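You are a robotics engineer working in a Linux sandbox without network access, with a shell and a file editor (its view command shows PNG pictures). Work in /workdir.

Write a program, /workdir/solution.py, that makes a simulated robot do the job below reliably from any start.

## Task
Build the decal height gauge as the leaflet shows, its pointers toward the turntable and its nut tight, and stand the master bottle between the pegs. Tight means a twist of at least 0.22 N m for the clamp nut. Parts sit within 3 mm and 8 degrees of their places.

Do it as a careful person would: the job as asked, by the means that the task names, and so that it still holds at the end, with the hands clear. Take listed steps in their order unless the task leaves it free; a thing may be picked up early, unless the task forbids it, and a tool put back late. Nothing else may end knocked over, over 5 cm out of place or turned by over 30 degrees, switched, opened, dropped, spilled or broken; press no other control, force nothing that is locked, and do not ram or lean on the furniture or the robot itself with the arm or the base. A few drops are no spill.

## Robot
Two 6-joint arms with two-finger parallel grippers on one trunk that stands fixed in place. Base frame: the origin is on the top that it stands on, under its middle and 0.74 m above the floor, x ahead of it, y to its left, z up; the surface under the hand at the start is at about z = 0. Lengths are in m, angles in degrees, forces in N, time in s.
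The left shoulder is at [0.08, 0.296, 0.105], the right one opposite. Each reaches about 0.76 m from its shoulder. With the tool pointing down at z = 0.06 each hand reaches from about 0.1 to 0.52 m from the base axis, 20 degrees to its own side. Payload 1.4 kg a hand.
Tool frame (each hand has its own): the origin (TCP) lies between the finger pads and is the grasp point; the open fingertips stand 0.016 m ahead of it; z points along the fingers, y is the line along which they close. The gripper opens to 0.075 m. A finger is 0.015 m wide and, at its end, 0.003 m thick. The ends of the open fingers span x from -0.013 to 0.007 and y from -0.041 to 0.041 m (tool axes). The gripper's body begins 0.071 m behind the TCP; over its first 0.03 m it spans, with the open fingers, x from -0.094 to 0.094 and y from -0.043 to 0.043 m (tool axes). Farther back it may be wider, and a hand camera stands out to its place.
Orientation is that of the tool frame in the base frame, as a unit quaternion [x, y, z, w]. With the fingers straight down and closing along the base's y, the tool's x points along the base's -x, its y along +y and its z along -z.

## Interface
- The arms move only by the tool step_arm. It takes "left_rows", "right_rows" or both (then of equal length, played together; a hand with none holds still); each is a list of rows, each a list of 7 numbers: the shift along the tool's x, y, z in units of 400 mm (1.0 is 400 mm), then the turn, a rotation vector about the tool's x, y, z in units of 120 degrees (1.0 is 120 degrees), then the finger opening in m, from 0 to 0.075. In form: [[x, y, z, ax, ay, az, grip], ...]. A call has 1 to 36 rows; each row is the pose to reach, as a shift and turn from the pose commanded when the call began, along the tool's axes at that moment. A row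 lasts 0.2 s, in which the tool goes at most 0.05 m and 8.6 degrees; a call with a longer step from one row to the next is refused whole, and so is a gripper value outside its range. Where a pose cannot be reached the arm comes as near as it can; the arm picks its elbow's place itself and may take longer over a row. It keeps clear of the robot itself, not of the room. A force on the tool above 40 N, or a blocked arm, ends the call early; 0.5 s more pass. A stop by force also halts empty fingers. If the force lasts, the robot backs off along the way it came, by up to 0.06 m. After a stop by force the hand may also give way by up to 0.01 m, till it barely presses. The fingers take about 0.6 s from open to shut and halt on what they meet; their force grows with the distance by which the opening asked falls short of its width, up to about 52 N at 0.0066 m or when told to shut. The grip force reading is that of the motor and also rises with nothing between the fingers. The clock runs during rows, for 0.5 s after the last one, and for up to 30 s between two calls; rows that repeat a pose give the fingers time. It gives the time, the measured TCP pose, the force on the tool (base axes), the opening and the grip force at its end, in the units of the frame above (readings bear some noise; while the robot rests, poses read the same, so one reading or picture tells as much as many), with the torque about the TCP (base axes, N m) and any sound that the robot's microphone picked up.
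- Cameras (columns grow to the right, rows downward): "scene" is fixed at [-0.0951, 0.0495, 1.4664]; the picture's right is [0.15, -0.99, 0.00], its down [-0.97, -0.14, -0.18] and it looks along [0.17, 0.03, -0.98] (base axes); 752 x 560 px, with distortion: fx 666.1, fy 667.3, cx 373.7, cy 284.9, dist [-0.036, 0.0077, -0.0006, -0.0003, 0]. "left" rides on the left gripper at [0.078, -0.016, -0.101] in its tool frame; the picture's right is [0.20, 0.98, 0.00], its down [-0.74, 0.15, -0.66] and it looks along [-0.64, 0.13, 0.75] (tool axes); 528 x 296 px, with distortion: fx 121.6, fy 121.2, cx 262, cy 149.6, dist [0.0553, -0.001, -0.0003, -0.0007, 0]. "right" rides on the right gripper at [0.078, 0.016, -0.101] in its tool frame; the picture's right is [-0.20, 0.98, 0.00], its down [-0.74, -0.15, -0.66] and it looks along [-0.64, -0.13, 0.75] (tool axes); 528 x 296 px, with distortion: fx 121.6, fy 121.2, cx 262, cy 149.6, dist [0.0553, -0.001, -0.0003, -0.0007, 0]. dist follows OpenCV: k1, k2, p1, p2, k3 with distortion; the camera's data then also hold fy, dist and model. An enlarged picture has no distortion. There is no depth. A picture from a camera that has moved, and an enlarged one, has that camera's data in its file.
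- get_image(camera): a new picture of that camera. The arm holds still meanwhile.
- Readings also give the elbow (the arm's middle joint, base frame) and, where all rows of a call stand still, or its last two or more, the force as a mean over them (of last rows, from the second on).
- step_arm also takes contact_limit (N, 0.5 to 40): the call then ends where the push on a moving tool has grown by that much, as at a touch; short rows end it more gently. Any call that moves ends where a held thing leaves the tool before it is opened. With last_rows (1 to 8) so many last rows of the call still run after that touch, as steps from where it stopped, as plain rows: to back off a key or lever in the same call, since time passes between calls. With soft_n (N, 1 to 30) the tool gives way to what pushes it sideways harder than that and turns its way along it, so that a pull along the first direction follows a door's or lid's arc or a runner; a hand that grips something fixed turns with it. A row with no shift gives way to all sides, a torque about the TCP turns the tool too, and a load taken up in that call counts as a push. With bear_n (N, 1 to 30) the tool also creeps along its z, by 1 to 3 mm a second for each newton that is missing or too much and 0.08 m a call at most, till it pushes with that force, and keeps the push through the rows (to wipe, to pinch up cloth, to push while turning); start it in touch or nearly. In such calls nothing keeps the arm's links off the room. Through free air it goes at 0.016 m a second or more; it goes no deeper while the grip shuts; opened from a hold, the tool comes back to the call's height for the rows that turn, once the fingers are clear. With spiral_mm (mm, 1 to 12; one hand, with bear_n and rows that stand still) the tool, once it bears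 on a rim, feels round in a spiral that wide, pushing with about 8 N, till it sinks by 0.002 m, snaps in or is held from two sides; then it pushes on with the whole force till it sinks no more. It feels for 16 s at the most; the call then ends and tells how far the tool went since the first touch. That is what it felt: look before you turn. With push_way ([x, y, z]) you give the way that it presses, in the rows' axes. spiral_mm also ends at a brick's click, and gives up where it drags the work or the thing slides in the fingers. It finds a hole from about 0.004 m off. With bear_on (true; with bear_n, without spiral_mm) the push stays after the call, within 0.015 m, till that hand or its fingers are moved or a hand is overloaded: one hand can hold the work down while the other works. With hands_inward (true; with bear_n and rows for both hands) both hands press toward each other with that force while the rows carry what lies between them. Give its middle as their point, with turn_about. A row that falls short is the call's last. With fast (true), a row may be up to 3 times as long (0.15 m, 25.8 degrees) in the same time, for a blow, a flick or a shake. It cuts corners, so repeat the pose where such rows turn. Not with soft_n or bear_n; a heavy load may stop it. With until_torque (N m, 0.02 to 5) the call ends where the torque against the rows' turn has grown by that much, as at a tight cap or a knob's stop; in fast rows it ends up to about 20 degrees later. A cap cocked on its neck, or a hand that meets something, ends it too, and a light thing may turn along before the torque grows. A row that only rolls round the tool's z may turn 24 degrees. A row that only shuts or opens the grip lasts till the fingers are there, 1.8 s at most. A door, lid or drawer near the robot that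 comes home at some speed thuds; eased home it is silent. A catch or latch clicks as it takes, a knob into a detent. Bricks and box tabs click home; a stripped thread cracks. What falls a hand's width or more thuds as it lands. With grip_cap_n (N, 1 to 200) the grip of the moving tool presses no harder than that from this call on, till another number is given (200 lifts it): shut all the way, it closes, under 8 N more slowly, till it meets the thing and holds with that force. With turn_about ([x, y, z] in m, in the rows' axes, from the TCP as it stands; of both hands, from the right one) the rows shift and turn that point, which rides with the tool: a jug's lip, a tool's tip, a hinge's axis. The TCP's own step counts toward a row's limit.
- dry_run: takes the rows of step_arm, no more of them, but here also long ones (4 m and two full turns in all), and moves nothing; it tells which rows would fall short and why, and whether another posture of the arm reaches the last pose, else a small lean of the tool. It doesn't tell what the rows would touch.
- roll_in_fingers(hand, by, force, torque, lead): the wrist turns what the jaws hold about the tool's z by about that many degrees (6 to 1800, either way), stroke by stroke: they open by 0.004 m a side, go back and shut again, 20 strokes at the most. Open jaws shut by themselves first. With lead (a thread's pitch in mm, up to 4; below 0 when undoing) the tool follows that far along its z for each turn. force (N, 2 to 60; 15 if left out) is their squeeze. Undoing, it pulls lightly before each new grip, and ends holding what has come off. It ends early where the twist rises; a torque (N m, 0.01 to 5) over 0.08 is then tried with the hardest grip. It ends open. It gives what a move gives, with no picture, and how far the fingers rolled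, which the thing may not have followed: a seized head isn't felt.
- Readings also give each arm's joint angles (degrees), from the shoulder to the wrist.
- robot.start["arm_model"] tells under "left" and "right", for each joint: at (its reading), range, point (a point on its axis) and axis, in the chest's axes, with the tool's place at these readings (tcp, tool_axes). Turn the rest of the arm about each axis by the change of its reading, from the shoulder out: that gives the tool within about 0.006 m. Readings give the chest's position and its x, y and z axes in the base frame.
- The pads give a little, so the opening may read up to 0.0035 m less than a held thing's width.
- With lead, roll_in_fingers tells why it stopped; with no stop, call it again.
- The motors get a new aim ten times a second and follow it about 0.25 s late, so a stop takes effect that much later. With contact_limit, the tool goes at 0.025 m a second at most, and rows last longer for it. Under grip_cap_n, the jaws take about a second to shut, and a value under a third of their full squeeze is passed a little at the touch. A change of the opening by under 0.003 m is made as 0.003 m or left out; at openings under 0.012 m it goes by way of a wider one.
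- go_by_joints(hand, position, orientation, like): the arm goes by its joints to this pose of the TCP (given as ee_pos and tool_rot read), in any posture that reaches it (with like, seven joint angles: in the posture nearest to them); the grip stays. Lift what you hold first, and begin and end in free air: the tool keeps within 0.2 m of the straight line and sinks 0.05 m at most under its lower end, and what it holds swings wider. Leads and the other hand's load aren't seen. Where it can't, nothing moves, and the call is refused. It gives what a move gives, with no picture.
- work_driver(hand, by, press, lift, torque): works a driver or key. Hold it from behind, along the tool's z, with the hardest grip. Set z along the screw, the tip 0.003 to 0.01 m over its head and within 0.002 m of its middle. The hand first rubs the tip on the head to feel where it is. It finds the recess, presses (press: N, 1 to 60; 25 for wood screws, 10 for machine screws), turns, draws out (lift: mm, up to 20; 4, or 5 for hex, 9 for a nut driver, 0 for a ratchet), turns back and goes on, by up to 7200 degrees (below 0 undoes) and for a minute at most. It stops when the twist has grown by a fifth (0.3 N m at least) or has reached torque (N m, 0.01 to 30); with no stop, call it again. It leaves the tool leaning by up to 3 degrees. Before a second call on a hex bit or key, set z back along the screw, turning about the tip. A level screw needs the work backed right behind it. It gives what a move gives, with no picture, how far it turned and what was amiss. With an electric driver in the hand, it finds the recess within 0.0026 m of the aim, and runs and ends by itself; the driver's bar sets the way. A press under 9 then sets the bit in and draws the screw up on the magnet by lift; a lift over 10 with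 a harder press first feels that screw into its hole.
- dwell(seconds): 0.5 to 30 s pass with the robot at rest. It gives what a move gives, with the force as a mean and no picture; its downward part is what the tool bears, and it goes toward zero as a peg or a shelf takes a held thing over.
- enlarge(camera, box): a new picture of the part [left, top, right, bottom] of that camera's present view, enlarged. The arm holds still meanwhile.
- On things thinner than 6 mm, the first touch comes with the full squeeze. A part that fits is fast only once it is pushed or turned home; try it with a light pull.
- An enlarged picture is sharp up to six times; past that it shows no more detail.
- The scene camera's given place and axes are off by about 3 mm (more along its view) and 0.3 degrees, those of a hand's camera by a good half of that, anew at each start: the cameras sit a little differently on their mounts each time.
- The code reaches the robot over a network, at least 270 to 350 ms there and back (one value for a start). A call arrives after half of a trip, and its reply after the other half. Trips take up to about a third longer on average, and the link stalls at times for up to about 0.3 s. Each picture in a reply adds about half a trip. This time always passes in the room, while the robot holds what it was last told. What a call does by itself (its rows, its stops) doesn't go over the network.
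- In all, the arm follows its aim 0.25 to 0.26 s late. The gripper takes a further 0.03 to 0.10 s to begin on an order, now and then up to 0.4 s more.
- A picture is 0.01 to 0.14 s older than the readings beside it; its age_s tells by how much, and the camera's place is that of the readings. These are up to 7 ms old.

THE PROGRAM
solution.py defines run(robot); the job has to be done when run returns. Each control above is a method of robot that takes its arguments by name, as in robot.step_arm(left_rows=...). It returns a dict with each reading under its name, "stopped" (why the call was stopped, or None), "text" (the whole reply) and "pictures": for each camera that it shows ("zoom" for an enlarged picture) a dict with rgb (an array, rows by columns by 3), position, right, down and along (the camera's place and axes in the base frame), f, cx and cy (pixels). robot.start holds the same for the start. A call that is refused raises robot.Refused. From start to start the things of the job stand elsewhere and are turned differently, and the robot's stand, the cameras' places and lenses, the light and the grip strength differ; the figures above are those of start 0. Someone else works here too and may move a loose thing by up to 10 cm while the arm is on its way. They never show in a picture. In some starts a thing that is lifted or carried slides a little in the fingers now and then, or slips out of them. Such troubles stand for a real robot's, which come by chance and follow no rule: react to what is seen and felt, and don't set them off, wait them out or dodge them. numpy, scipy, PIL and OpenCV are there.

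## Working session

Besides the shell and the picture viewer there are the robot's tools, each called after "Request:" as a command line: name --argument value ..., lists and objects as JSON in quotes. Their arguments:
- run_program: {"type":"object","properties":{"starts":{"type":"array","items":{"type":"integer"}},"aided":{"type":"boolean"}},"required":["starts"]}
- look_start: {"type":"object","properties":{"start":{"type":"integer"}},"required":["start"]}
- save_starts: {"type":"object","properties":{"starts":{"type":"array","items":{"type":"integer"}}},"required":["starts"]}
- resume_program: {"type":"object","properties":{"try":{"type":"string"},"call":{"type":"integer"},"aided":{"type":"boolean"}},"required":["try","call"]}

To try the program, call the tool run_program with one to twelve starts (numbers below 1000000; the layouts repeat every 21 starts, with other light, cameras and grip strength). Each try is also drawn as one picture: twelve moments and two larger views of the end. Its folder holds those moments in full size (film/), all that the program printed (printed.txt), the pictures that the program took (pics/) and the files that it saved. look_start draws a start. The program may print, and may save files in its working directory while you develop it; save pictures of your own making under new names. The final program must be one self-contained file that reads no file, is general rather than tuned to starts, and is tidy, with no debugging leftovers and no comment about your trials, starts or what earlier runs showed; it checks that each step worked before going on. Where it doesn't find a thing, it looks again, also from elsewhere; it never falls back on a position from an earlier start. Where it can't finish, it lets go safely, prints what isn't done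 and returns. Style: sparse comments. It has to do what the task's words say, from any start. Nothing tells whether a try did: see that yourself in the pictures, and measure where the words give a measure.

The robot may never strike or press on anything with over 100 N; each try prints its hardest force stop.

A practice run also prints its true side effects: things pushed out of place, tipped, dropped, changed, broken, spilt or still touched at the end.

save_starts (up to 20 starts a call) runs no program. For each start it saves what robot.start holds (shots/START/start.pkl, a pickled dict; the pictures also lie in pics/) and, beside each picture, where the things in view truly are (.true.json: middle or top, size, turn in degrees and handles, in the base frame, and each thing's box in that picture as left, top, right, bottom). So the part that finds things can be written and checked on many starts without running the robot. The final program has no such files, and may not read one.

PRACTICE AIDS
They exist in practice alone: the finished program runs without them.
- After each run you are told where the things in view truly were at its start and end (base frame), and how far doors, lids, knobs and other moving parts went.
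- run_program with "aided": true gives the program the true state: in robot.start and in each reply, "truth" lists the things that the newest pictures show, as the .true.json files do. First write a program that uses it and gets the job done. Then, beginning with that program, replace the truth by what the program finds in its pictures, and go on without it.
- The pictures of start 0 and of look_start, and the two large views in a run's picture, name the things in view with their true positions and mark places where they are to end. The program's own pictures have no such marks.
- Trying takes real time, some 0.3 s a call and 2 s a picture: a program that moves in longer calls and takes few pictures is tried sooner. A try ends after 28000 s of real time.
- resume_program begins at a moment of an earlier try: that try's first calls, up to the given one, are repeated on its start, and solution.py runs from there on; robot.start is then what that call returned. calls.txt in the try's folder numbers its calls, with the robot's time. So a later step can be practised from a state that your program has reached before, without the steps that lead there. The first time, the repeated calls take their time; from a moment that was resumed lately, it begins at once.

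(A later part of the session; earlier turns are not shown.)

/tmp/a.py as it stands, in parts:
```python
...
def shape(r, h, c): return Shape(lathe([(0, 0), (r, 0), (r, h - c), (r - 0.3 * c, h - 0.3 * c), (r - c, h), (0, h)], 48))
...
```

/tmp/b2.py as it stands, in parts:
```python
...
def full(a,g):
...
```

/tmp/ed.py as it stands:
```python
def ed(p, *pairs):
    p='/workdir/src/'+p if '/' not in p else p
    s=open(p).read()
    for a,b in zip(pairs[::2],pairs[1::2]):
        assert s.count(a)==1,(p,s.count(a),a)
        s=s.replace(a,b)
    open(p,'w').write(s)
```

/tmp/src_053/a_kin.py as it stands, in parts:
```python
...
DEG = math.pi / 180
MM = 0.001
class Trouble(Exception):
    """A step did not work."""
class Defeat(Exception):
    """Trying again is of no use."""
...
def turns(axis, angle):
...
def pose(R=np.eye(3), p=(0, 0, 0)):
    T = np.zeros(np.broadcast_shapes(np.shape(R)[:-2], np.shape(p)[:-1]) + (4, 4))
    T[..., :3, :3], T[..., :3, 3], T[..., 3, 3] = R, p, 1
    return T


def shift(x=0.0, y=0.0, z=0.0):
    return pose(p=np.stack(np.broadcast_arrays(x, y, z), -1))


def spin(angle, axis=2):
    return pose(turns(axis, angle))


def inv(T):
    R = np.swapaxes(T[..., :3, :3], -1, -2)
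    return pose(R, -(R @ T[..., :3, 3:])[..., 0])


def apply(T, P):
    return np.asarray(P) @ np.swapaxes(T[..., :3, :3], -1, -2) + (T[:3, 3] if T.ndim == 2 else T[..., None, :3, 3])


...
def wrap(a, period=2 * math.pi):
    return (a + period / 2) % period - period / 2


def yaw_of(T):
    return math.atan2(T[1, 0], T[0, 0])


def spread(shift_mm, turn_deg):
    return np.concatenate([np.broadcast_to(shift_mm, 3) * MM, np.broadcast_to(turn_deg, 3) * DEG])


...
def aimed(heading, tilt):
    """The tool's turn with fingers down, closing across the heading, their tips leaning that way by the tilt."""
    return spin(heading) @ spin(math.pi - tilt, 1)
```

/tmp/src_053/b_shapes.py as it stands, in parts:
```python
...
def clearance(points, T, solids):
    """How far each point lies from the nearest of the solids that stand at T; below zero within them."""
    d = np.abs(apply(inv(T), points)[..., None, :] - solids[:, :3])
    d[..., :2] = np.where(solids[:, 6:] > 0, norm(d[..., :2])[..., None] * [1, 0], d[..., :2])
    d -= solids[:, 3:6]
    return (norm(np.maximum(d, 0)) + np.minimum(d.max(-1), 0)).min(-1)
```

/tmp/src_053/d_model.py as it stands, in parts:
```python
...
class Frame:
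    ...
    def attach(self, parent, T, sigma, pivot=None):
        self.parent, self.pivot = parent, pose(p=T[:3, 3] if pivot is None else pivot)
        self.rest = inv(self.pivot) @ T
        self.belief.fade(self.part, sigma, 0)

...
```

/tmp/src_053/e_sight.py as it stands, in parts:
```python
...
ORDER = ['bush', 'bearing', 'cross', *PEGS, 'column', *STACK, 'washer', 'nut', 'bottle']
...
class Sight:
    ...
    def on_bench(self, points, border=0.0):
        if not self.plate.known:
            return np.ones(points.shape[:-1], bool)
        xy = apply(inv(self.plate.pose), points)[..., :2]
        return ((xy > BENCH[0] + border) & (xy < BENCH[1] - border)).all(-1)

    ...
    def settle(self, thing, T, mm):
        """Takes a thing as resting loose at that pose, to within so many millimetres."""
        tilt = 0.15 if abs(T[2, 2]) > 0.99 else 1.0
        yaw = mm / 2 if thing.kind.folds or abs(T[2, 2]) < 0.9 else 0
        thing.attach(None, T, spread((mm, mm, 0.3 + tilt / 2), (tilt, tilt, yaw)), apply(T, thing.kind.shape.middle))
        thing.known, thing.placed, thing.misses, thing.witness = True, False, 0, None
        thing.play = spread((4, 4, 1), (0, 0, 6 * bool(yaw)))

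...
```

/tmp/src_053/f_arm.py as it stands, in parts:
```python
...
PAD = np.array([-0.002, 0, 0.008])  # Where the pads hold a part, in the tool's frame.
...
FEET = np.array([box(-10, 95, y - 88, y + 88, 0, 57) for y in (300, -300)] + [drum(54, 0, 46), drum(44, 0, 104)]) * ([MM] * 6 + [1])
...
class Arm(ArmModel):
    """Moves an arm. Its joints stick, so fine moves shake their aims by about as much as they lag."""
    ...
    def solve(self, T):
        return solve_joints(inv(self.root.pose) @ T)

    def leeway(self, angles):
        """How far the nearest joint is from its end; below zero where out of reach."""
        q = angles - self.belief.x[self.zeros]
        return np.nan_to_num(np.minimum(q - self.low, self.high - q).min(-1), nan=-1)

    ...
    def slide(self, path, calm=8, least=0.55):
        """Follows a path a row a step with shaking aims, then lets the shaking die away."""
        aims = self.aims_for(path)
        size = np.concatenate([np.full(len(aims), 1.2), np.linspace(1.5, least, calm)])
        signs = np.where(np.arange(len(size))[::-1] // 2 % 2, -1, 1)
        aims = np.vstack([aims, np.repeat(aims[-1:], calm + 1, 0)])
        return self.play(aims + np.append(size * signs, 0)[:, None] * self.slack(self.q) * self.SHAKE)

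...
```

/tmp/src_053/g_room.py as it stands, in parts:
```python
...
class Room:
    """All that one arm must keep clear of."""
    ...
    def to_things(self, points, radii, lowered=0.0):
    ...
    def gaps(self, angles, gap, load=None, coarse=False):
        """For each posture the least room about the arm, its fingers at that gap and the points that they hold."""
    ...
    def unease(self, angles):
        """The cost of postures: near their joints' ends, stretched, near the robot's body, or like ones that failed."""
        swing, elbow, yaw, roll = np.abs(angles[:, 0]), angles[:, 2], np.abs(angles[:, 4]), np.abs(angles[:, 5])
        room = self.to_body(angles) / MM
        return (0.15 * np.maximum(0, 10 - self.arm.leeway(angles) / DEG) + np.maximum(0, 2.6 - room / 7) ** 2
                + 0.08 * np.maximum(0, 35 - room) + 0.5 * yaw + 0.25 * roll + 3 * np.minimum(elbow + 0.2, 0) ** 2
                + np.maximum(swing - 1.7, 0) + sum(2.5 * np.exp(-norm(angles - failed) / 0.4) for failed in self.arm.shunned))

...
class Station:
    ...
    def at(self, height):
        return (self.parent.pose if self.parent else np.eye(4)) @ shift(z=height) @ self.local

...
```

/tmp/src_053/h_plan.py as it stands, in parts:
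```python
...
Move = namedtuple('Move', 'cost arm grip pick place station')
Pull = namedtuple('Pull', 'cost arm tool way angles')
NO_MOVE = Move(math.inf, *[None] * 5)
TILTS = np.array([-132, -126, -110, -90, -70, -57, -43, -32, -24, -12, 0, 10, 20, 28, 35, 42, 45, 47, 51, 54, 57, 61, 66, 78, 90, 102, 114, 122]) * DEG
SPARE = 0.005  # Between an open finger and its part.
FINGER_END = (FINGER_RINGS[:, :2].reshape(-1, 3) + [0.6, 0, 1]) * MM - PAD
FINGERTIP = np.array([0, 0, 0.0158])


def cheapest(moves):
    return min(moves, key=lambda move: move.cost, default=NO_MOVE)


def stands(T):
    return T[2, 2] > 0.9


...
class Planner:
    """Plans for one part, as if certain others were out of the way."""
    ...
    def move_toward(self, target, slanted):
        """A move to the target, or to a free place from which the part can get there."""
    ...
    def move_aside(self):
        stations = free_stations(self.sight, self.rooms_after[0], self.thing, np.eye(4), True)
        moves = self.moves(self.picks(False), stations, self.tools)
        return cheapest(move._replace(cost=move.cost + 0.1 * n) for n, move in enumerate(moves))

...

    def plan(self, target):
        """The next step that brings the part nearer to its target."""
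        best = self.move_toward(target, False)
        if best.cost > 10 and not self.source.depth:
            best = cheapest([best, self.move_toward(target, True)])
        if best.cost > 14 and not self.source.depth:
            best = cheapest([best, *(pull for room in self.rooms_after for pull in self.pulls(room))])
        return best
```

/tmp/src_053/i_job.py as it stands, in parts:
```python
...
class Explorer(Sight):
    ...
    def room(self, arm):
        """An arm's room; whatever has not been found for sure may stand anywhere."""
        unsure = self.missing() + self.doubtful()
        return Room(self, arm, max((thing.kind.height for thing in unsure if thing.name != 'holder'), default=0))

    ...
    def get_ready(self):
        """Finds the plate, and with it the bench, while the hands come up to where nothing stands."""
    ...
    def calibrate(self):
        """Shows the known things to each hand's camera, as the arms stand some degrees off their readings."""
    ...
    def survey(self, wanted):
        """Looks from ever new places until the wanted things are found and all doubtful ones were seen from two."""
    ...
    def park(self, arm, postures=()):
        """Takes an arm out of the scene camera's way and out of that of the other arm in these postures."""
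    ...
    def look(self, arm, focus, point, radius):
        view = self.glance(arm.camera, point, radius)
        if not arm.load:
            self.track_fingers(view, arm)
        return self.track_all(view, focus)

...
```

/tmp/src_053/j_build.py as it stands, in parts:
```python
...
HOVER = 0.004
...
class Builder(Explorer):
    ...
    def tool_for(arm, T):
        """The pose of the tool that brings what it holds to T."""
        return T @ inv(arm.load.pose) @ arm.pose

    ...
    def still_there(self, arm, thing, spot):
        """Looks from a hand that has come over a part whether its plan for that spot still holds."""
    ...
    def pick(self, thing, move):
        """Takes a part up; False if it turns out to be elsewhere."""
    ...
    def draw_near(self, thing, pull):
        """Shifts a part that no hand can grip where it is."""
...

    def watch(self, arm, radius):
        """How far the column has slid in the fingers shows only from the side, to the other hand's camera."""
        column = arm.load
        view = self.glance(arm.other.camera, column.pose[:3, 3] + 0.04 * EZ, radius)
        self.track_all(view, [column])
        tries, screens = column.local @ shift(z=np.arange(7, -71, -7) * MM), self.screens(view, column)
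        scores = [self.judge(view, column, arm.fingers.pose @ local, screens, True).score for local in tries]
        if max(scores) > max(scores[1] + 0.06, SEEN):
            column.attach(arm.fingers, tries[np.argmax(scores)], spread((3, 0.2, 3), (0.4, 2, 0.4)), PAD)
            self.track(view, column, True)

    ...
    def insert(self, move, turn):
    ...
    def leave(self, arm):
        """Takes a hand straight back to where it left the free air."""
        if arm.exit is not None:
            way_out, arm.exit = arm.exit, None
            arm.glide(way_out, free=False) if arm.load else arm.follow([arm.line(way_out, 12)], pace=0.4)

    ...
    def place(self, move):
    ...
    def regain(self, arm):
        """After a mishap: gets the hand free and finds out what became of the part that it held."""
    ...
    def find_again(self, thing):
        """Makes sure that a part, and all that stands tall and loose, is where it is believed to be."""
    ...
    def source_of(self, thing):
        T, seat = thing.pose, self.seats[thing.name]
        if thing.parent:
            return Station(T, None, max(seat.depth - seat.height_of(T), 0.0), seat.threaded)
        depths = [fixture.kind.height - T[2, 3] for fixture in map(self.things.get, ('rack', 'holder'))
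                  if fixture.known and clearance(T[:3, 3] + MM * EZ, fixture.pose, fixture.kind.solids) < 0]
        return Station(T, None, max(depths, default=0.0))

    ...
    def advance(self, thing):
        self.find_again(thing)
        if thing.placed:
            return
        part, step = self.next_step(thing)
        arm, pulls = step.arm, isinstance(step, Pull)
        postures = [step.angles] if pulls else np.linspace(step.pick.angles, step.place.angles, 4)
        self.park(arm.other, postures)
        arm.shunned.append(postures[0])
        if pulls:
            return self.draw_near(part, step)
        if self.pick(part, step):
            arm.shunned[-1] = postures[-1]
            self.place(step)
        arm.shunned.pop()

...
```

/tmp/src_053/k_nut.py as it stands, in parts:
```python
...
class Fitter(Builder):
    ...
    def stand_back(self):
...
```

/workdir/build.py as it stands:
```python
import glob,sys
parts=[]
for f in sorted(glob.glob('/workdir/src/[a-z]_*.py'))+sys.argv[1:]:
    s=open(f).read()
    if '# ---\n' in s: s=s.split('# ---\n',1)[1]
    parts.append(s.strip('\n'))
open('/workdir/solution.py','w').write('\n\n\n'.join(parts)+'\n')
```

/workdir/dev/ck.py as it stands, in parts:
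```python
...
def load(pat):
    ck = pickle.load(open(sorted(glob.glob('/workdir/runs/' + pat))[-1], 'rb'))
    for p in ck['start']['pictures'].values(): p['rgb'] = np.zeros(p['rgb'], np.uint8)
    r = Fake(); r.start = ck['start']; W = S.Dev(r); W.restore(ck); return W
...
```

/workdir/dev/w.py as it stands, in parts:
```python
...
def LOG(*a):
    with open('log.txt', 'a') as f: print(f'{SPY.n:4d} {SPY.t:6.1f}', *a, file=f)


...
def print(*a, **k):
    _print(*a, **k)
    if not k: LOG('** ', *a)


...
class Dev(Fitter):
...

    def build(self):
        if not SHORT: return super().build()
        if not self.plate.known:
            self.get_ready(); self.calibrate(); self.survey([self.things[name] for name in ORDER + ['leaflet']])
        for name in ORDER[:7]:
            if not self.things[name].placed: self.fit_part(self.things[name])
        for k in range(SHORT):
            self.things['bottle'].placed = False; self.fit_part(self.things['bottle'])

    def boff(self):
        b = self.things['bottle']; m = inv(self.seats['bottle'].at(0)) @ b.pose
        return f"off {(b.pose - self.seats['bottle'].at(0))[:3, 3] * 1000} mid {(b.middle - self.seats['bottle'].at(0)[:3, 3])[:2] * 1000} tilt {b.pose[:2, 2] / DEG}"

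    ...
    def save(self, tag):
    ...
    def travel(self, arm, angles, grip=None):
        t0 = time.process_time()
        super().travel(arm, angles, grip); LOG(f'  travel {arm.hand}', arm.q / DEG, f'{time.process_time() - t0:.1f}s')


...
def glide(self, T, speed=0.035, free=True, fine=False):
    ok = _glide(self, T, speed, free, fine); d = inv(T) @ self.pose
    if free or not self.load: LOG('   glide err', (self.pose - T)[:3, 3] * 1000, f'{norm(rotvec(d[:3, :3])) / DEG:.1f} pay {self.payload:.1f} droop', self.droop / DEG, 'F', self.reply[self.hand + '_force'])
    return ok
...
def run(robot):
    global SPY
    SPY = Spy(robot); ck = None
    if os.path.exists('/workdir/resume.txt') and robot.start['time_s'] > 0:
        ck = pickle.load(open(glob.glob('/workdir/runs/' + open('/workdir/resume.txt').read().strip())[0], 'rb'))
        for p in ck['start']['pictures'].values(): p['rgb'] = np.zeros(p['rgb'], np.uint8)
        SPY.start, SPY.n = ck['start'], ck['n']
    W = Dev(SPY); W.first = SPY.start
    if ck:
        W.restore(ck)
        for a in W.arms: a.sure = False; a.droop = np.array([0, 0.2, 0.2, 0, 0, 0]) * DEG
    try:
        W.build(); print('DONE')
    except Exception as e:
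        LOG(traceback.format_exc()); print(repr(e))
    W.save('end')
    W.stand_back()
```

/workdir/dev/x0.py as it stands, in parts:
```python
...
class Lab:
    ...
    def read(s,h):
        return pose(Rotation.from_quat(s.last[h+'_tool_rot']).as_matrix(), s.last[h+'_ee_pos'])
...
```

```bash
cd /workdir && python - <<'EOF'
import sys
sys.path.insert(0,'/tmp')
from ed import ed
ed('h_plan.py', """Pull = namedtuple('Pull', 'cost arm tool way angles')
""", """Pull = namedtuple('Pull', 'cost arm tool way angles')
Heave = namedtuple('Heave', 'cost arm tools end angles')
""",
"""FINGERTIP = np.array([0, 0, 0.0158])
""", """FINGERTIP = np.array([0, 0, 0.0158])
CAP_GAP, RUN_UP = 0.05, shift(z=-0.035)
""",
'''    def plan(self, target):
        """The next step that brings the part nearer to its target."""
        best = self.move_toward(target, False)
        if best.cost > 10 and not self.source.depth:
            best = cheapest([best, self.move_toward(target, True)])
''', '''    def heave(self, room, room_after):
        """A way to right the fallen bottle: its cap goes up about its foot and swivels between the fingers."""
        arm, rest, shares = room.arm, self.source.at(0), np.linspace(0, 1, 41)
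        foot = shift(*rest[:2, 3]) @ spin(math.atan2(rest[1, 2], rest[0, 2])) @ shift(0.03 * np.minimum(2 * shares, 1))
        bottles = foot @ spin(math.acos(rest[2, 2]) * (1 - shares), 1) @ shift(-0.032)
        tilts = np.array([0, 20, 35, 50, 65, 80, 90, 100, 110, 118, 126])
        holds = np.reshape(np.meshgrid(np.arange(0, 360, 12), np.union1d(tilts, -tilts)), (2, -1)).T * DEG

        def tools(T, holds):
            return T @ shift(z=0.197) @ aimed(*holds.T) @ shift(*-PAD)

        def rate(room, T):
            angles, costs = arm.solve(T), np.full(len(T), math.inf)
            fit = np.flatnonzero((arm.leeway(angles).min(1) > 2.5 * DEG) & (np.abs(angles[..., 4]) < 70 * DEG).all(1))
            if len(fit):
                postures = angles[fit].reshape(-1, 6)
                cost = np.where(room.gaps(postures, CAP_GAP, None, True) > MM, room.unease(postures), math.inf)
                costs[fit] = cost.reshape(len(fit), -1).max(1)
            return costs

        first, last = (rate(space, tools(T, holds)[:, None] @ [np.eye(4), RUN_UP])
                       for space, T in ((room, bottles[0]), (room_after, bottles[-1])))
        change = holds - holds[:, None]
        change[..., 0] = wrap(change[..., 0])
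        costs = first[:, None] + np.where(np.abs(holds[:, 1]) < 85 * DEG, last, math.inf) + np.square(change) @ [4, 0.5]
        costs += 3 * np.square(np.sin(holds[:, :1]))
        for start, end in np.transpose(np.unravel_index(np.argsort(costs, None)[:60], costs.shape)):
            path = tools(bottles, holds[start] + shares[:, None] * change[start, end])
            if costs[start, end] < 25 and rate(room_after, path[None, ::2])[0] < 12:
                return Heave(costs[start, end], arm, inv(rest) @ path, inv(rest) @ bottles[-1], arm.solve(path[::10]))
        return NO_MOVE

    def plan(self, target):
        """The next step that brings the part nearer to its target."""
        if self.thing.name == 'bottle' and not stands(self.source.at(0)):
            return cheapest(map(self.heave, self.rooms, self.rooms_after))
        best = self.move_toward(target, False)
        if best.cost > 10 and not self.source.depth:
            best = cheapest([best, self.move_toward(target, True)])
''')
EOF
python build.py dev/w.py; cat dev/ck.py; ls runs/049_start2046 | grep ck_ | tr '\n' ' '; for r in runs/049_* runs/048_*; do s=${r##*start}; echo -n "$r:$((s%21)) "; done; echo $((3019%21)); grep -n "rests" src/b_shapes.py | head -3;  grep -n "class Kind" -A22 src/b_shapes.py; grep -n "^BENCH\|^POST" src/*.py
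```

```text
import sys, os, glob, pickle, importlib.util
import numpy as np
spec = importlib.util.spec_from_file_location('sol', '/workdir/solution.py'); S = importlib.util.module_from_spec(spec); spec.loader.exec_module(S)
globals().update({k: v for k, v in vars(S).items() if not k.startswith('__') and k != 'print'})
class Fake:
    class Refused(Exception): pass
def load(pat):
    ck = pickle.load(open(sorted(glob.glob('/workdir/runs/' + pat))[-1], 'rb'))
    for p in ck['start']['pictures'].values(): p['rgb'] = np.zeros(p['rgb'], np.uint8)
    r = Fake(); r.start = ck['start']; W = S.Dev(r); W.restore(ck); return W
def nearest(W, arm, n=6):
    b = arm.balls(arm.frames); out = []
    for t in W.known():
        if t is arm.load: continue
        g = clearance(b, t.pose, t.kind.solids) - arm.radii
        for i in np.argsort(g)[:3]: out.append((round(g[i] * 1000, 1), t.name, int(arm.ball_links[i]), (arm.ball_places[i] * 1000).round().tolist(), arm.radii[i]))
    return sorted(out)[:n]
ck_0066_bush.pkl ck_0088_bearing.pkl ck_0113_cross.pkl ck_0136_peg_1.pkl ck_0159_peg_2.pkl ck_0181_peg_3.pkl ck_0203_peg_4.pkl ck_0227_column.pkl ck_0257_yellow_spacer.pkl ck_0284_yellow_pointer.pkl ck_0310_green_spacer.pkl ck_0334_green_pointer.pkl ck_0363_orange_spacer.pkl ck_0386_orange_pointer.pkl ck_0410_purple_spacer.pkl ck_0432_purple_pointer.pkl ck_0462_washer.pkl ck_0485_nut.pkl ck_0508_clamp.pkl ck_0581_bottle.pkl ck_0606_end.pkl runs/049_start2044:7 runs/049_start2046:9 runs/049_start2047:10 runs/049_start2048:11 runs/049_start2049:12 runs/049_start2051:14 runs/049_start2052:15 runs/049_start2053:16 runs/049_start2055:18 runs/048_start2039:2 16
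87:    """A sort of thing: its look, a spot that shows well, rough solids, symmetry (0 folds: round), rests and grips."""
89:    def __init__(self, shape, colour, spot, solids, folds=0, two_sided=False, rests=(), grips=(), floor=0, weight=0.2):
94:        self.rests = [np.eye(4)] + [shift(z=z * MM) @ spin(tip * DEG, axis) @ shift(z=-at * MM)
86:class Kind:
87-    """A sort of thing: its look, a spot that shows well, rough solids, symmetry (0 folds: round), rests and grips."""
88-
89-    def __init__(self, shape, colour, spot, solids, folds=0, two_sided=False, rests=(), grips=(), floor=0, weight=0.2):
90-        self.shape, self.colour, self.folds, self.two_sided = shape, colour, folds, two_sided
91-        self.spot, self.spot_size = np.array(spot[:3]) * MM, spot[3] * MM
92-        self.solids = np.array(solids, float) * ([MM] * 6 + [1])
93-        self.height = shape.high[2]
94-        self.rests = [np.eye(4)] + [shift(z=z * MM) @ spin(tip * DEG, axis) @ shift(z=-at * MM)
95-                                    for axis, tip, at, z in rests]
96-        self.grips, self.floor, self.weight = grips, floor * MM, weight
97-
98-
99-def ring(colour, outer, inner, height, cut_out=0.5, cut_in=1.0, marks=()):
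100-    return Kind(Shape(tube(outer, inner, 0, height, cut_out, cut_in), marks=marks), colour, (0, 0, 0.6 * height, 1.2 * outer),
101-                [drum(outer, 0, height)], 0, True, [(1, 90, height / 2, outer)],
102-                [grip(2 * outer, min(height - 6, 0.65 * height))])
103-
104-
105-SPINDLE, SOCKET, PEG_CIRCLE = 40, -68, 43
106-SPACERS = {'yellow': 16, 'green': 28, 'orange': 46, 'purple': 20}
107-QUARTERS = spin(np.arange(4) * math.pi / 2)
108-
src/b_shapes.py:165:POSTS = Shape(moved(lathe([(0, 12), (6, 12), (6, 32.4), (4.4, 34), (0, 34)], 24), shift(SPINDLE)),
src/d_model.py:125:POST = np.array(row_of_balls(0, (0, 0, 110), (-157, 0, 547), 27, 16) + [(0, -150, 0, 610, 45), (0, -120, 0, 680, 66),
src/e_sight.py:9:BENCH = np.array([(-0.6, -0.44), (0.61, 0.37)])  # Its top, seen from the plate that is screwed to it.
```

```bash
cd /workdir/dev && cat > hv.py <<'EOF'
from ck import *
import time
for run in sys.argv[1:]:
    W=load(run+'/ck_*_bottle*'); b=W.things['bottle']; p0=b.pose[:3,3].copy(); c=W.seats['bottle'].at(0)[:3,3]
    print(run,'bottle',p0*1000,'cross',c*1000)
    for share in (0.0,0.4):
        p=p0+(c-p0)*share*[1,1,0]; row=[]
        for a in range(0,360,30):
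            T=shift(*p[:2])@spin(a*DEG)@shift(0.09)@b.kind.rests[1]
            W.settle(b,T,2)
            room=Room(W,W.arms[0],alone=True,without=(b,))
            o=apply(T,b.kind.shape.skin[::4])
            if room.to_things(o[None],0.0,1.0)[0]<-0.003: row.append(f'{a}:xx'); continue
            t0=time.time(); h=Planner(W,b,W.source_of(b)).plan(W.seats['bottle'])
            row.append(f'{a}:{h.cost:.1f}'+(h.arm.hand[0] if h.arm else '')+f'({time.time()-t0:.0f}s)')
        print('  ',p[:2]*1000,' '.join(row),flush=True)
EOF
export OMP_NUM_THREADS=1 PYTHONPATH=.:$PYTHONPATH; (python hv.py 049_start2053 049_start2044 049_start2046 049_start2047 > /tmp/h1.txt 2>&1 &  python hv.py 049_start2048 049_start2049 049_start2051 049_start2052 049_start2055 > /tmp/h2.txt 2>&1; wait); cat /tmp/h1.txt /tmp/h2.txt
```

```text
049_start2053 bottle [458.4 -52.4  -0.8] cross [ 291.8 -133.    36.9]
   [458.4 -52.4] 0:5.3l(0s) 30:2.2l(0s) 60:2.7l(0s) 90:1.9r(0s) 120:xx 150:1.6l(0s) 180:2.2r(0s) 210:inf(0s) 240:inf(1s) 270:2.8r(0s) 300:xx 330:xx
   [391.8 -84.6] 0:3.0l(0s) 30:1.9l(0s) 60:1.6r(0s) 90:xx 120:1.5l(0s) 150:xx 180:xx 210:xx 240:xx 270:2.6r(0s) 300:2.0r(0s) 330:xx
049_start2044 bottle [461.1  30.7  -0.4] cross [ 296.6 -131.2   36.8]
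   [461.1  30.7] 0:4.1l(0s) 30:1.8l(0s) 60:2.2l(0s) 90:2.8l(0s) 120:xx 150:xx 180:xx 210:1.5r(0s) 240:2.1l(1s) 270:2.0l(0s) 300:xx 330:inf(0s)
   [395.3 -34. ] 0:2.3l(0s) 30:1.7l(0s) 60:2.7l(0s) 90:xx 120:xx 150:2.1l(0s) 180:2.5r(0s) 210:xx 240:xx 270:2.7r(0s) 300:2.4r(0s) 330:xx
049_start2046 bottle [445.4 307.7  -0.5] cross [293.5 273.8  36.8]
   [445.4 307.7] 0:xx 30:1.2l(0s) 60:1.5l(0s) 90:1.9l(0s) 120:3.1l(0s) 150:1.9l(0s) 180:inf(0s) 210:inf(0s) 240:inf(2s) 270:1.9l(0s) 300:xx 330:xx
   [384.6 294.2] 0:xx 30:0.8l(0s) 60:1.5l(0s) 90:xx 120:4.0l(0s) 150:xx 180:xx 210:xx 240:xx 270:2.8l(1s) 300:1.3l(1s) 330:xx
049_start2047 bottle [451.  641.    0.3] cross [398.  198.7  36.9]
   [451. 641.] 0:4.4l(0s) 30:inf(0s) 60:inf(0s) 90:3.2l(0s) 120:2.0l(0s) 150:2.9l(0s) 180:2.4l(0s) 210:1.5l(0s) 240:1.8l(0s) 270:2.6l(0s) 300:2.7l(0s) 330:2.0l(0s)
   [429.8 464.1] 0:2.1l(0s) 30:inf(0s) 60:1.4l(0s) 90:1.5l(0s) 120:2.2l(0s) 150:2.6l(0s) 180:1.9l(0s) 210:2.2l(0s) 240:2.2l(0s) 270:3.2l(0s) 300:1.8l(0s) 330:1.4l(0s)
049_start2048 bottle [ 443.9 -164.4    0.2] cross [ 297.7 -133.1   36.7]
   [ 443.9 -164.4] 0:xx 30:xx 60:1.9r(0s) 90:1.6r(0s) 120:1.9l(0s) 150:4.4l(0s) 180:xx 210:xx 240:2.1r(0s) 270:xx 300:xx 330:xx
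   [ 385.4 -151.9] 0:xx 30:2.2l(0s) 60:1.3r(0s) 90:xx 120:xx 150:xx 180:xx 210:xx 240:xx 270:3.7r(1s) 300:1.9r(0s) 330:xx
049_start2049 bottle [467.3 -79.   -0.4] cross [ 296.  -132.    36.8]
   [467.3 -79. ] 0:xx 30:2.4l(0s) 60:2.8l(0s) 90:1.7r(0s) 120:xx 150:1.9l(0s) 180:2.6r(0s) 210:inf(0s) 240:2.7r(1s) 270:3.3r(0s) 300:xx 330:xx
   [ 398.8 -100.2] 0:xx 30:2.1l(0s) 60:1.7r(0s) 90:xx 120:1.5l(0s) 150:xx 180:xx 210:xx 240:xx 270:inf(1s) 300:1.9r(0s) 330:xx
049_start2051 bottle [440.1 252.1  -0.6] cross [295.5 270.6  36.8]
   [440.1 252.1] 0:xx 30:xx 60:1.5l(0s) 90:2.4l(0s) 120:2.5l(0s) 150:1.9l(0s) 180:xx 210:xx 240:2.3r(1s) 270:xx 300:xx 330:xx
   [382.3 259.5] 0:xx 30:2.4l(0s) 60:1.7l(0s) 90:xx 120:xx 150:xx 180:xx 210:xx 240:xx 270:xx 300:1.2l(1s) 330:xx
049_start2052 bottle [421.2 340.3  -0.4] cross [296.6 270.4  36.9]
   [421.2 340.3] 0:1.4l(0s) 30:0.9l(0s) 60:1.4l(0s) 90:1.8l(0s) 120:3.0l(0s) 150:2.0l(0s) 180:xx 210:xx 240:xx 270:2.4l(0s) 300:xx 330:xx
   [371.4 312.3] 0:0.3l(0s) 30:0.7l(0s) 60:xx 90:xx 120:xx 150:xx 180:xx 210:xx 240:xx 270:xx 300:xx 330:xx
Traceback (most recent call last):
  File "/workdir/dev/hv.py", line 4, in <module>
    W=load(run+'/ck_*_bottle*'); b=W.things['bottle']; p0=b.pose[:3,3].copy(); c=W.seats['bottle'].at(0)[:3,3]
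  File "/workdir/dev/ck.py", line 8, in load
    ck = pickle.load(open(sorted(glob.glob('/workdir/runs/' + pat))[-1], 'rb'))
                          ~~~~~~~~~~~~~~~~~~~~~~~~~~~~~~~~~~~~~~~~~^^^^
IndexError: list index out of range
```

```bash
cd /workdir && python - <<'EOF'
import sys
sys.path.insert(0,'/tmp')
from ed import ed
ed('h_plan.py', '''        if self.thing.name == 'bottle' and not stands(self.source.at(0)):
            return cheapest(map(self.heave, self.rooms, self.rooms_after))
        best = self.move_toward(target, False)
        if best.cost > 10 and not self.source.depth:
            best = cheapest([best, self.move_toward(target, True)])
''', '''        fallen = self.thing.name == 'bottle' and not stands(self.source.at(0))
        best = cheapest(map(self.heave, self.rooms, self.rooms_after)) if fallen else self.move_toward(target, False)
        if best.cost > 10 and not (fallen or self.source.depth):
            best = cheapest([best, self.move_toward(target, True)])
''')
ed('j_build.py', '''    def watch(self, arm, radius):
''', '''    def set_upright(self, bottle, heave):
        """Rights the fallen bottle by its cap, which is held so lightly that it swivels."""
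        arm = heave.arm

        def tools():
            return bottle.pose @ heave.tools @ inv(arm.fingers.local)

        self.travel(arm, arm.solve(tools()[0] @ RUN_UP), CAP_GAP)
        if not self.still_there(arm, bottle, apply(tools()[0], PAD)):
            return
        arm.exit, arm.span = tools()[0] @ RUN_UP, bottle.kind.grips[0].width
        arm.glide(tools()[0] @ shift(z=-0.02))
        self.look(arm, [bottle], apply(tools()[0], PAD), 0.1)
        path, T = tools(), bottle.pose
        angles = arm.solve(shift(z=np.linspace(0, HOVER, len(path))) @ path)
        if arm.leeway(angles).min() < 0 or not all(arm.glide(path[0], 0.02, free=False) for attempt in range(2)):
            raise Trouble('the hand does not get to the cap of the fallen bottle')
        try:
            arm.set_grip(0.0, grip_cap_n=8)
            arm.payload = 0.8 * bottle.kind.weight
            if not (arm.holds and arm.slide(angles, 14) and arm.holds):
                raise Trouble('the fallen bottle did not come up')
            arm.payload, T = 0.3 * bottle.kind.weight, T @ heave.end
            arm.glide(path[-1], 0.02, free=False)
        finally:
            arm.set_grip(CAP_GAP + 0.015, grip_cap_n=200)
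            arm.payload, arm.exit = 0.0, arm.pose @ RUN_UP
            self.settle(bottle, T, 30)
            bottle.misses = 1
        self.leave(arm)

    def watch(self, arm, radius):
''',
'''        arm, pulls = step.arm, isinstance(step, Pull)
        postures = [step.angles] if pulls else np.linspace(step.pick.angles, step.place.angles, 4)
        self.park(arm.other, postures)
        arm.shunned.append(postures[0])
        if pulls:
            return self.draw_near(part, step)
        if self.pick(part, step):
''', '''        arm = step.arm
        postures = np.linspace(step.pick.angles, step.place.angles, 4) if isinstance(step, Move) else np.atleast_2d(step.angles)
        self.park(arm.other, postures)
        arm.shunned.append(postures[0])
        if isinstance(step, Pull):
            return self.draw_near(part, step)
        if isinstance(step, Heave):
            self.set_upright(part, step)
        elif self.pick(part, step):
''')
s=open('dev/w.py').read()
a=s.index("    def build(self):"); b=s.index("    def boff(self):")
s=s[:a]+'''    def btrue(self, tag):
        T = {}
        for c in ('scene', 'left', 'right'):
            for t in SPY.get_image(camera=c).get('truth') or (): T[t['name']] = t
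            if 'master bottle' in T: break
        tb = T.get('master bottle'); b = self.things['bottle']
        LOG('  BT', tag, 'believed', b.middle * 1000, f'up {b.pose[2, 2]:.2f}', 'TRUE', tb and (tb['centre'], tb['tilt']))

    def topple(self):
        b = self.things['bottle']; self.find_again(b); dice = np.random.default_rng(int(abs(self.plate.pose[0, 3]) * 1e7) % 100000 + SPY.n)
        move = Planner(self, b, self.source_of(b)).move_aside(); arm = move.arm
        self.park(arm.other, [move.pick.angles])
        while not self.pick(b, move): self.find_again(b)
        room = Room(self, arm)
        for k in range(4000):
            p = dice.uniform((0.2, -0.7), (0.55, 0.7)); U = shift(*p) @ spin(dice.uniform(0, 2 * np.pi))
            o = apply(U @ shift(0.13) @ b.kind.rests[1], b.kind.shape.skin[::6])
            if min(room.to_things(o[None], 0.0, 1.0)[0], room.to_things(apply(U, b.kind.shape.skin[::6])[None], 0.0, 1.0)[0]) < 0.035 - k * 8e-6 or not self.on_bench(o, 0.12).all() or clearance(o, np.eye(4), FEET).min() < 0.05: continue
            for turn in spin(dice.permutation(12) * 30 * DEG):
                P = np.array([shift(z=0.03) @ U @ turn] + [U @ shift(0.032) @ spin(a * DEG, 1) @ shift(-0.032) @ turn for a in (0, 12, 25)])
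                tools = self.tool_for(arm, P); back = tools[-1] @ shift(z=-0.06); q = arm.solve(np.array([*tools, back]))
                if abs(tools[1][:3, 1] @ U[:3, 0]) < 0.8 and tools[1][:2, 2] @ U[:2, 0] > -0.1 and arm.leeway(q).min() > 4 * DEG and room.gaps(q, 0.075, None, True).min() > 0.005: break
            else: continue
            break
        else: raise Defeat('no place to topple')
        LOG('== topple at', p * 1000, yaw_of(U) / DEG, k)
        self.travel(arm, q[0]); arm.glide(tools[1], free=False); arm.glide(tools[2], free=False); arm.glide(tools[3], free=False)
        arm.set_grip(0.075); arm.load, arm.payload, arm.exit = None, 0.0, back
        self.settle(b, U, 30); b.misses = 1; self.leave(arm); SPY.dwell(seconds=4); self.btrue('fell')

    def set_upright(self, bottle, heave):
        h = heave.tools; LOG(f' heave {heave.arm.hand} cost {heave.cost:.1f} z0', (bottle.pose @ h[0])[:3, 2] * 100, 'y0', (bottle.pose @ h[0])[:3, 1] * 100, 'z1', (bottle.pose @ h[-1])[:3, 2] * 100); self.btrue('before')
        sg = heave.arm.set_grip
        def set_grip(w, **o):
            if w and o: LOG(f'   gap {heave.arm.gap * 1000:.1f}'); self.btrue('held')
            r = sg(w, **o); LOG(f'   grip -> gap {heave.arm.gap * 1000:.1f}', heave.arm.reply[heave.arm.hand + '_gripper_force']); return r
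        heave.arm.set_grip = set_grip
        try: super().set_upright(bottle, heave)
        finally: del heave.arm.set_grip; self.btrue('after')

    def build(self):
        self.get_ready(); self.calibrate(); self.survey([self.things[name] for name in ORDER + ['leaflet']])
        b = self.things['bottle']
        for k in range(2):
            self.topple(); self.save('fallen')
            for arm in self.arms: arm.shunned = []
            for attempt in range(4):
                try:
                    for arm in self.arms: self.regain(arm)
                    self.find_again(b)
                    if stands(b.pose): break
                    self.advance(b)
                except Trouble as t: print(t)
            self.btrue('END'); print('round', k, 'stands', stands(b.pose), 'after', attempt)
            if not stands(b.pose): break

'''+s[b:]
s=s.replace("    W.stand_back()","    W.stand_back()\n    raise SystemError('end of a development run')")
open('dev/wh.py','w').write(s)
EOF
python build.py dev/wh.py && cd dev && OMP_NUM_THREADS=1 PYTHONPATH=.:$PYTHONPATH python hv.py 049_start2053
```

```text
049_start2053 bottle [458.4 -52.4  -0.8] cross [ 291.8 -133.    36.9]
   [458.4 -52.4] 0:5.3l(0s) 30:2.2l(0s) 60:2.7l(0s) 90:1.9r(0s) 120:xx 150:1.6l(0s) 180:2.2r(0s) 210:30.8r(9s) 240:31.4r(10s) 270:2.8r(0s) 300:xx 330:xx
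   [391.8 -84.6] 0:3.0l(0s) 30:1.9l(0s) 60:1.6r(0s) 90:xx 120:1.5l(0s) 150:xx 180:xx 210:xx 240:xx 270:2.6r(0s) 300:2.0r(0s) 330:xx
```

```bash
cd /workdir/dev && cat > hv2.py <<'EOF'
from ck import *
import time, types
class Sp:
    n=5; t=0
    def dwell(self,**k): pass
S.SPY=Sp(); S.LOG=lambda *a: print('   ',*a)
for run in sys.argv[1:]:
    W=load(run+'/ck_*_bush*'); b=W.things['bottle']
    for n in ('find_again','park','travel','leave','btrue','look'): setattr(W,n,lambda *a,**k: None)
    W.still_there=lambda *a: True
    for arm in W.arms:
        arm.glide=lambda *a,**k: True; arm.slide=lambda *a,**k: True; arm.reply={arm.hand+'_gripper_force':0}
    S.Arm.set_grip=lambda self,w,**k: setattr(self,'gap',0.033)
    def pick(t,m):
        a=m.arm; a.q=m.pick.angles-a.belief.x[a.zeros]; a.cached=None; a.belief.version=getattr(a.belief,'version',0)+1
        t.attach(a.fingers, inv(m.pick.tool), spread(1,1)); a.load=t; return True
    W.pick=pick; t0=time.time()
    W.topple(); print(run,time.time()-t0)
    U=b.pose; W.settle(b,U@shift(0.13)@b.kind.rests[1],2)
    h=Planner(W,b,W.source_of(b)).plan(W.seats['bottle']); print(type(h).__name__,h.cost)
    if isinstance(h,Heave): W.set_upright(b,h); print(b.pose.round(3))
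EOF
OMP_NUM_THREADS=1 PYTHONPATH=.:$PYTHONPATH python hv2.py 049_start2053 049_start2046 049_start2047 049_start2049 2>&1 | tail -60
```

```text
Traceback (most recent call last):
  File "/workdir/dev/hv2.py", line 18, in <module>
    W.topple(); print(run,time.time()-t0)
    ~~~~~~~~^^
  File "/workdir/solution.py", line 2702, in topple
    else: raise Defeat('no place to topple')
          ^^^^^^^^^^^^^^^^^^^^^^^^^^^^^^^^^^
sol.Defeat: no place to topple
```

```bash
cd /workdir && python - <<'EOF'
s=open('dev/wh.py').read()
s=s.replace("for k in range(4000):\n            p = dice.uniform((0.2, -0.7), (0.55, 0.7))","for k in range(12000):\n            p = arm.origin[:2, 3] + dice.uniform(0.25, 0.58) * turns(2, dice.uniform(-1.7, 1.7))[:2, 0]")
s=s.replace("0.035 - k * 8e-6 or not self.on_bench(o, 0.12).all() or clearance(o, np.eye(4), FEET).min() < 0.05","0.035 - k * 3e-6 or not self.on_bench(o, 0.08).all() or clearance(o, np.eye(4), FEET).min() < 0.03")
s=s.replace("shift(0.13) @ b.kind.rests[1]","shift(0.15) @ b.kind.rests[1]")
open('dev/wh.py','w').write(s)
EOF
python build.py dev/wh.py; cd dev; for r in 049_start2053 049_start2046 049_start2047 049_start2049 049_start2044 049_start2051; do OMP_NUM_THREADS=1 PYTHONPATH=.:$PYTHONPATH python hv2.py $r 2>&1 | tail -12 | grep -v "^ \[\|^\[\["; done
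```

```text
Traceback (most recent call last):
  File "/workdir/dev/hv2.py", line 18, in <module>
    W.topple(); print(run,time.time()-t0)
    ~~~~~~~~^^
  File "/workdir/solution.py", line 2702, in topple
    else: raise Defeat('no place to topple')
          ^^^^^^^^^^^^^^^^^^^^^^^^^^^^^^^^^^
sol.Defeat: no place to topple
Traceback (most recent call last):
  File "/workdir/dev/hv2.py", line 18, in <module>
    W.topple(); print(run,time.time()-t0)
    ~~~~~~~~^^
  File "/workdir/solution.py", line 2702, in topple
    else: raise Defeat('no place to topple')
          ^^^^^^^^^^^^^^^^^^^^^^^^^^^^^^^^^^
sol.Defeat: no place to topple
    == topple at [235.3 494.5] -26.64641138283957 593
049_start2047 2.089930295944214
Heave 1.4149634315609672
     heave left cost 1.4 z0 [ -2.   23.9 -97.1] y0 [42.9 87.9 20.8] z1 [ 76.5  -3.5 -64.3]
       grip -> gap 33.0 0
       gap 33.0
       grip -> gap 33.0 0
    == topple at [508.3 290.9] -73.47500866719817 239
049_start2049 2.1722679138183594
Heave 1.7464493507818837
     heave left cost 1.7 z0 [ 47.6 -26.  -84. ] y0 [87.  28.  40.6] z1 [ 71.9 -55.1 -42.3]
       grip -> gap 33.0 0
       gap 33.0
       grip -> gap 33.0 0
    == topple at [ 116.7 -677.8] 18.979528960892566 527
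049_start2044 2.695438861846924
Heave 2.1222672084248306
     heave right cost 2.1 z0 [  0.9 -42.  -90.7] y0 [-27.8  87.1 -40.6] z1 [ 86.7 -26.5 -42.3]
       grip -> gap 33.0 0
       gap 33.0
       grip -> gap 33.0 0
Traceback (most recent call last):
  File "/workdir/dev/hv2.py", line 18, in <module>
    W.topple(); print(run,time.time()-t0)
    ~~~~~~~~^^
  File "/workdir/solution.py", line 2702, in topple
    else: raise Defeat('no place to topple')
          ^^^^^^^^^^^^^^^^^^^^^^^^^^^^^^^^^^
sol.Defeat: no place to topple
```

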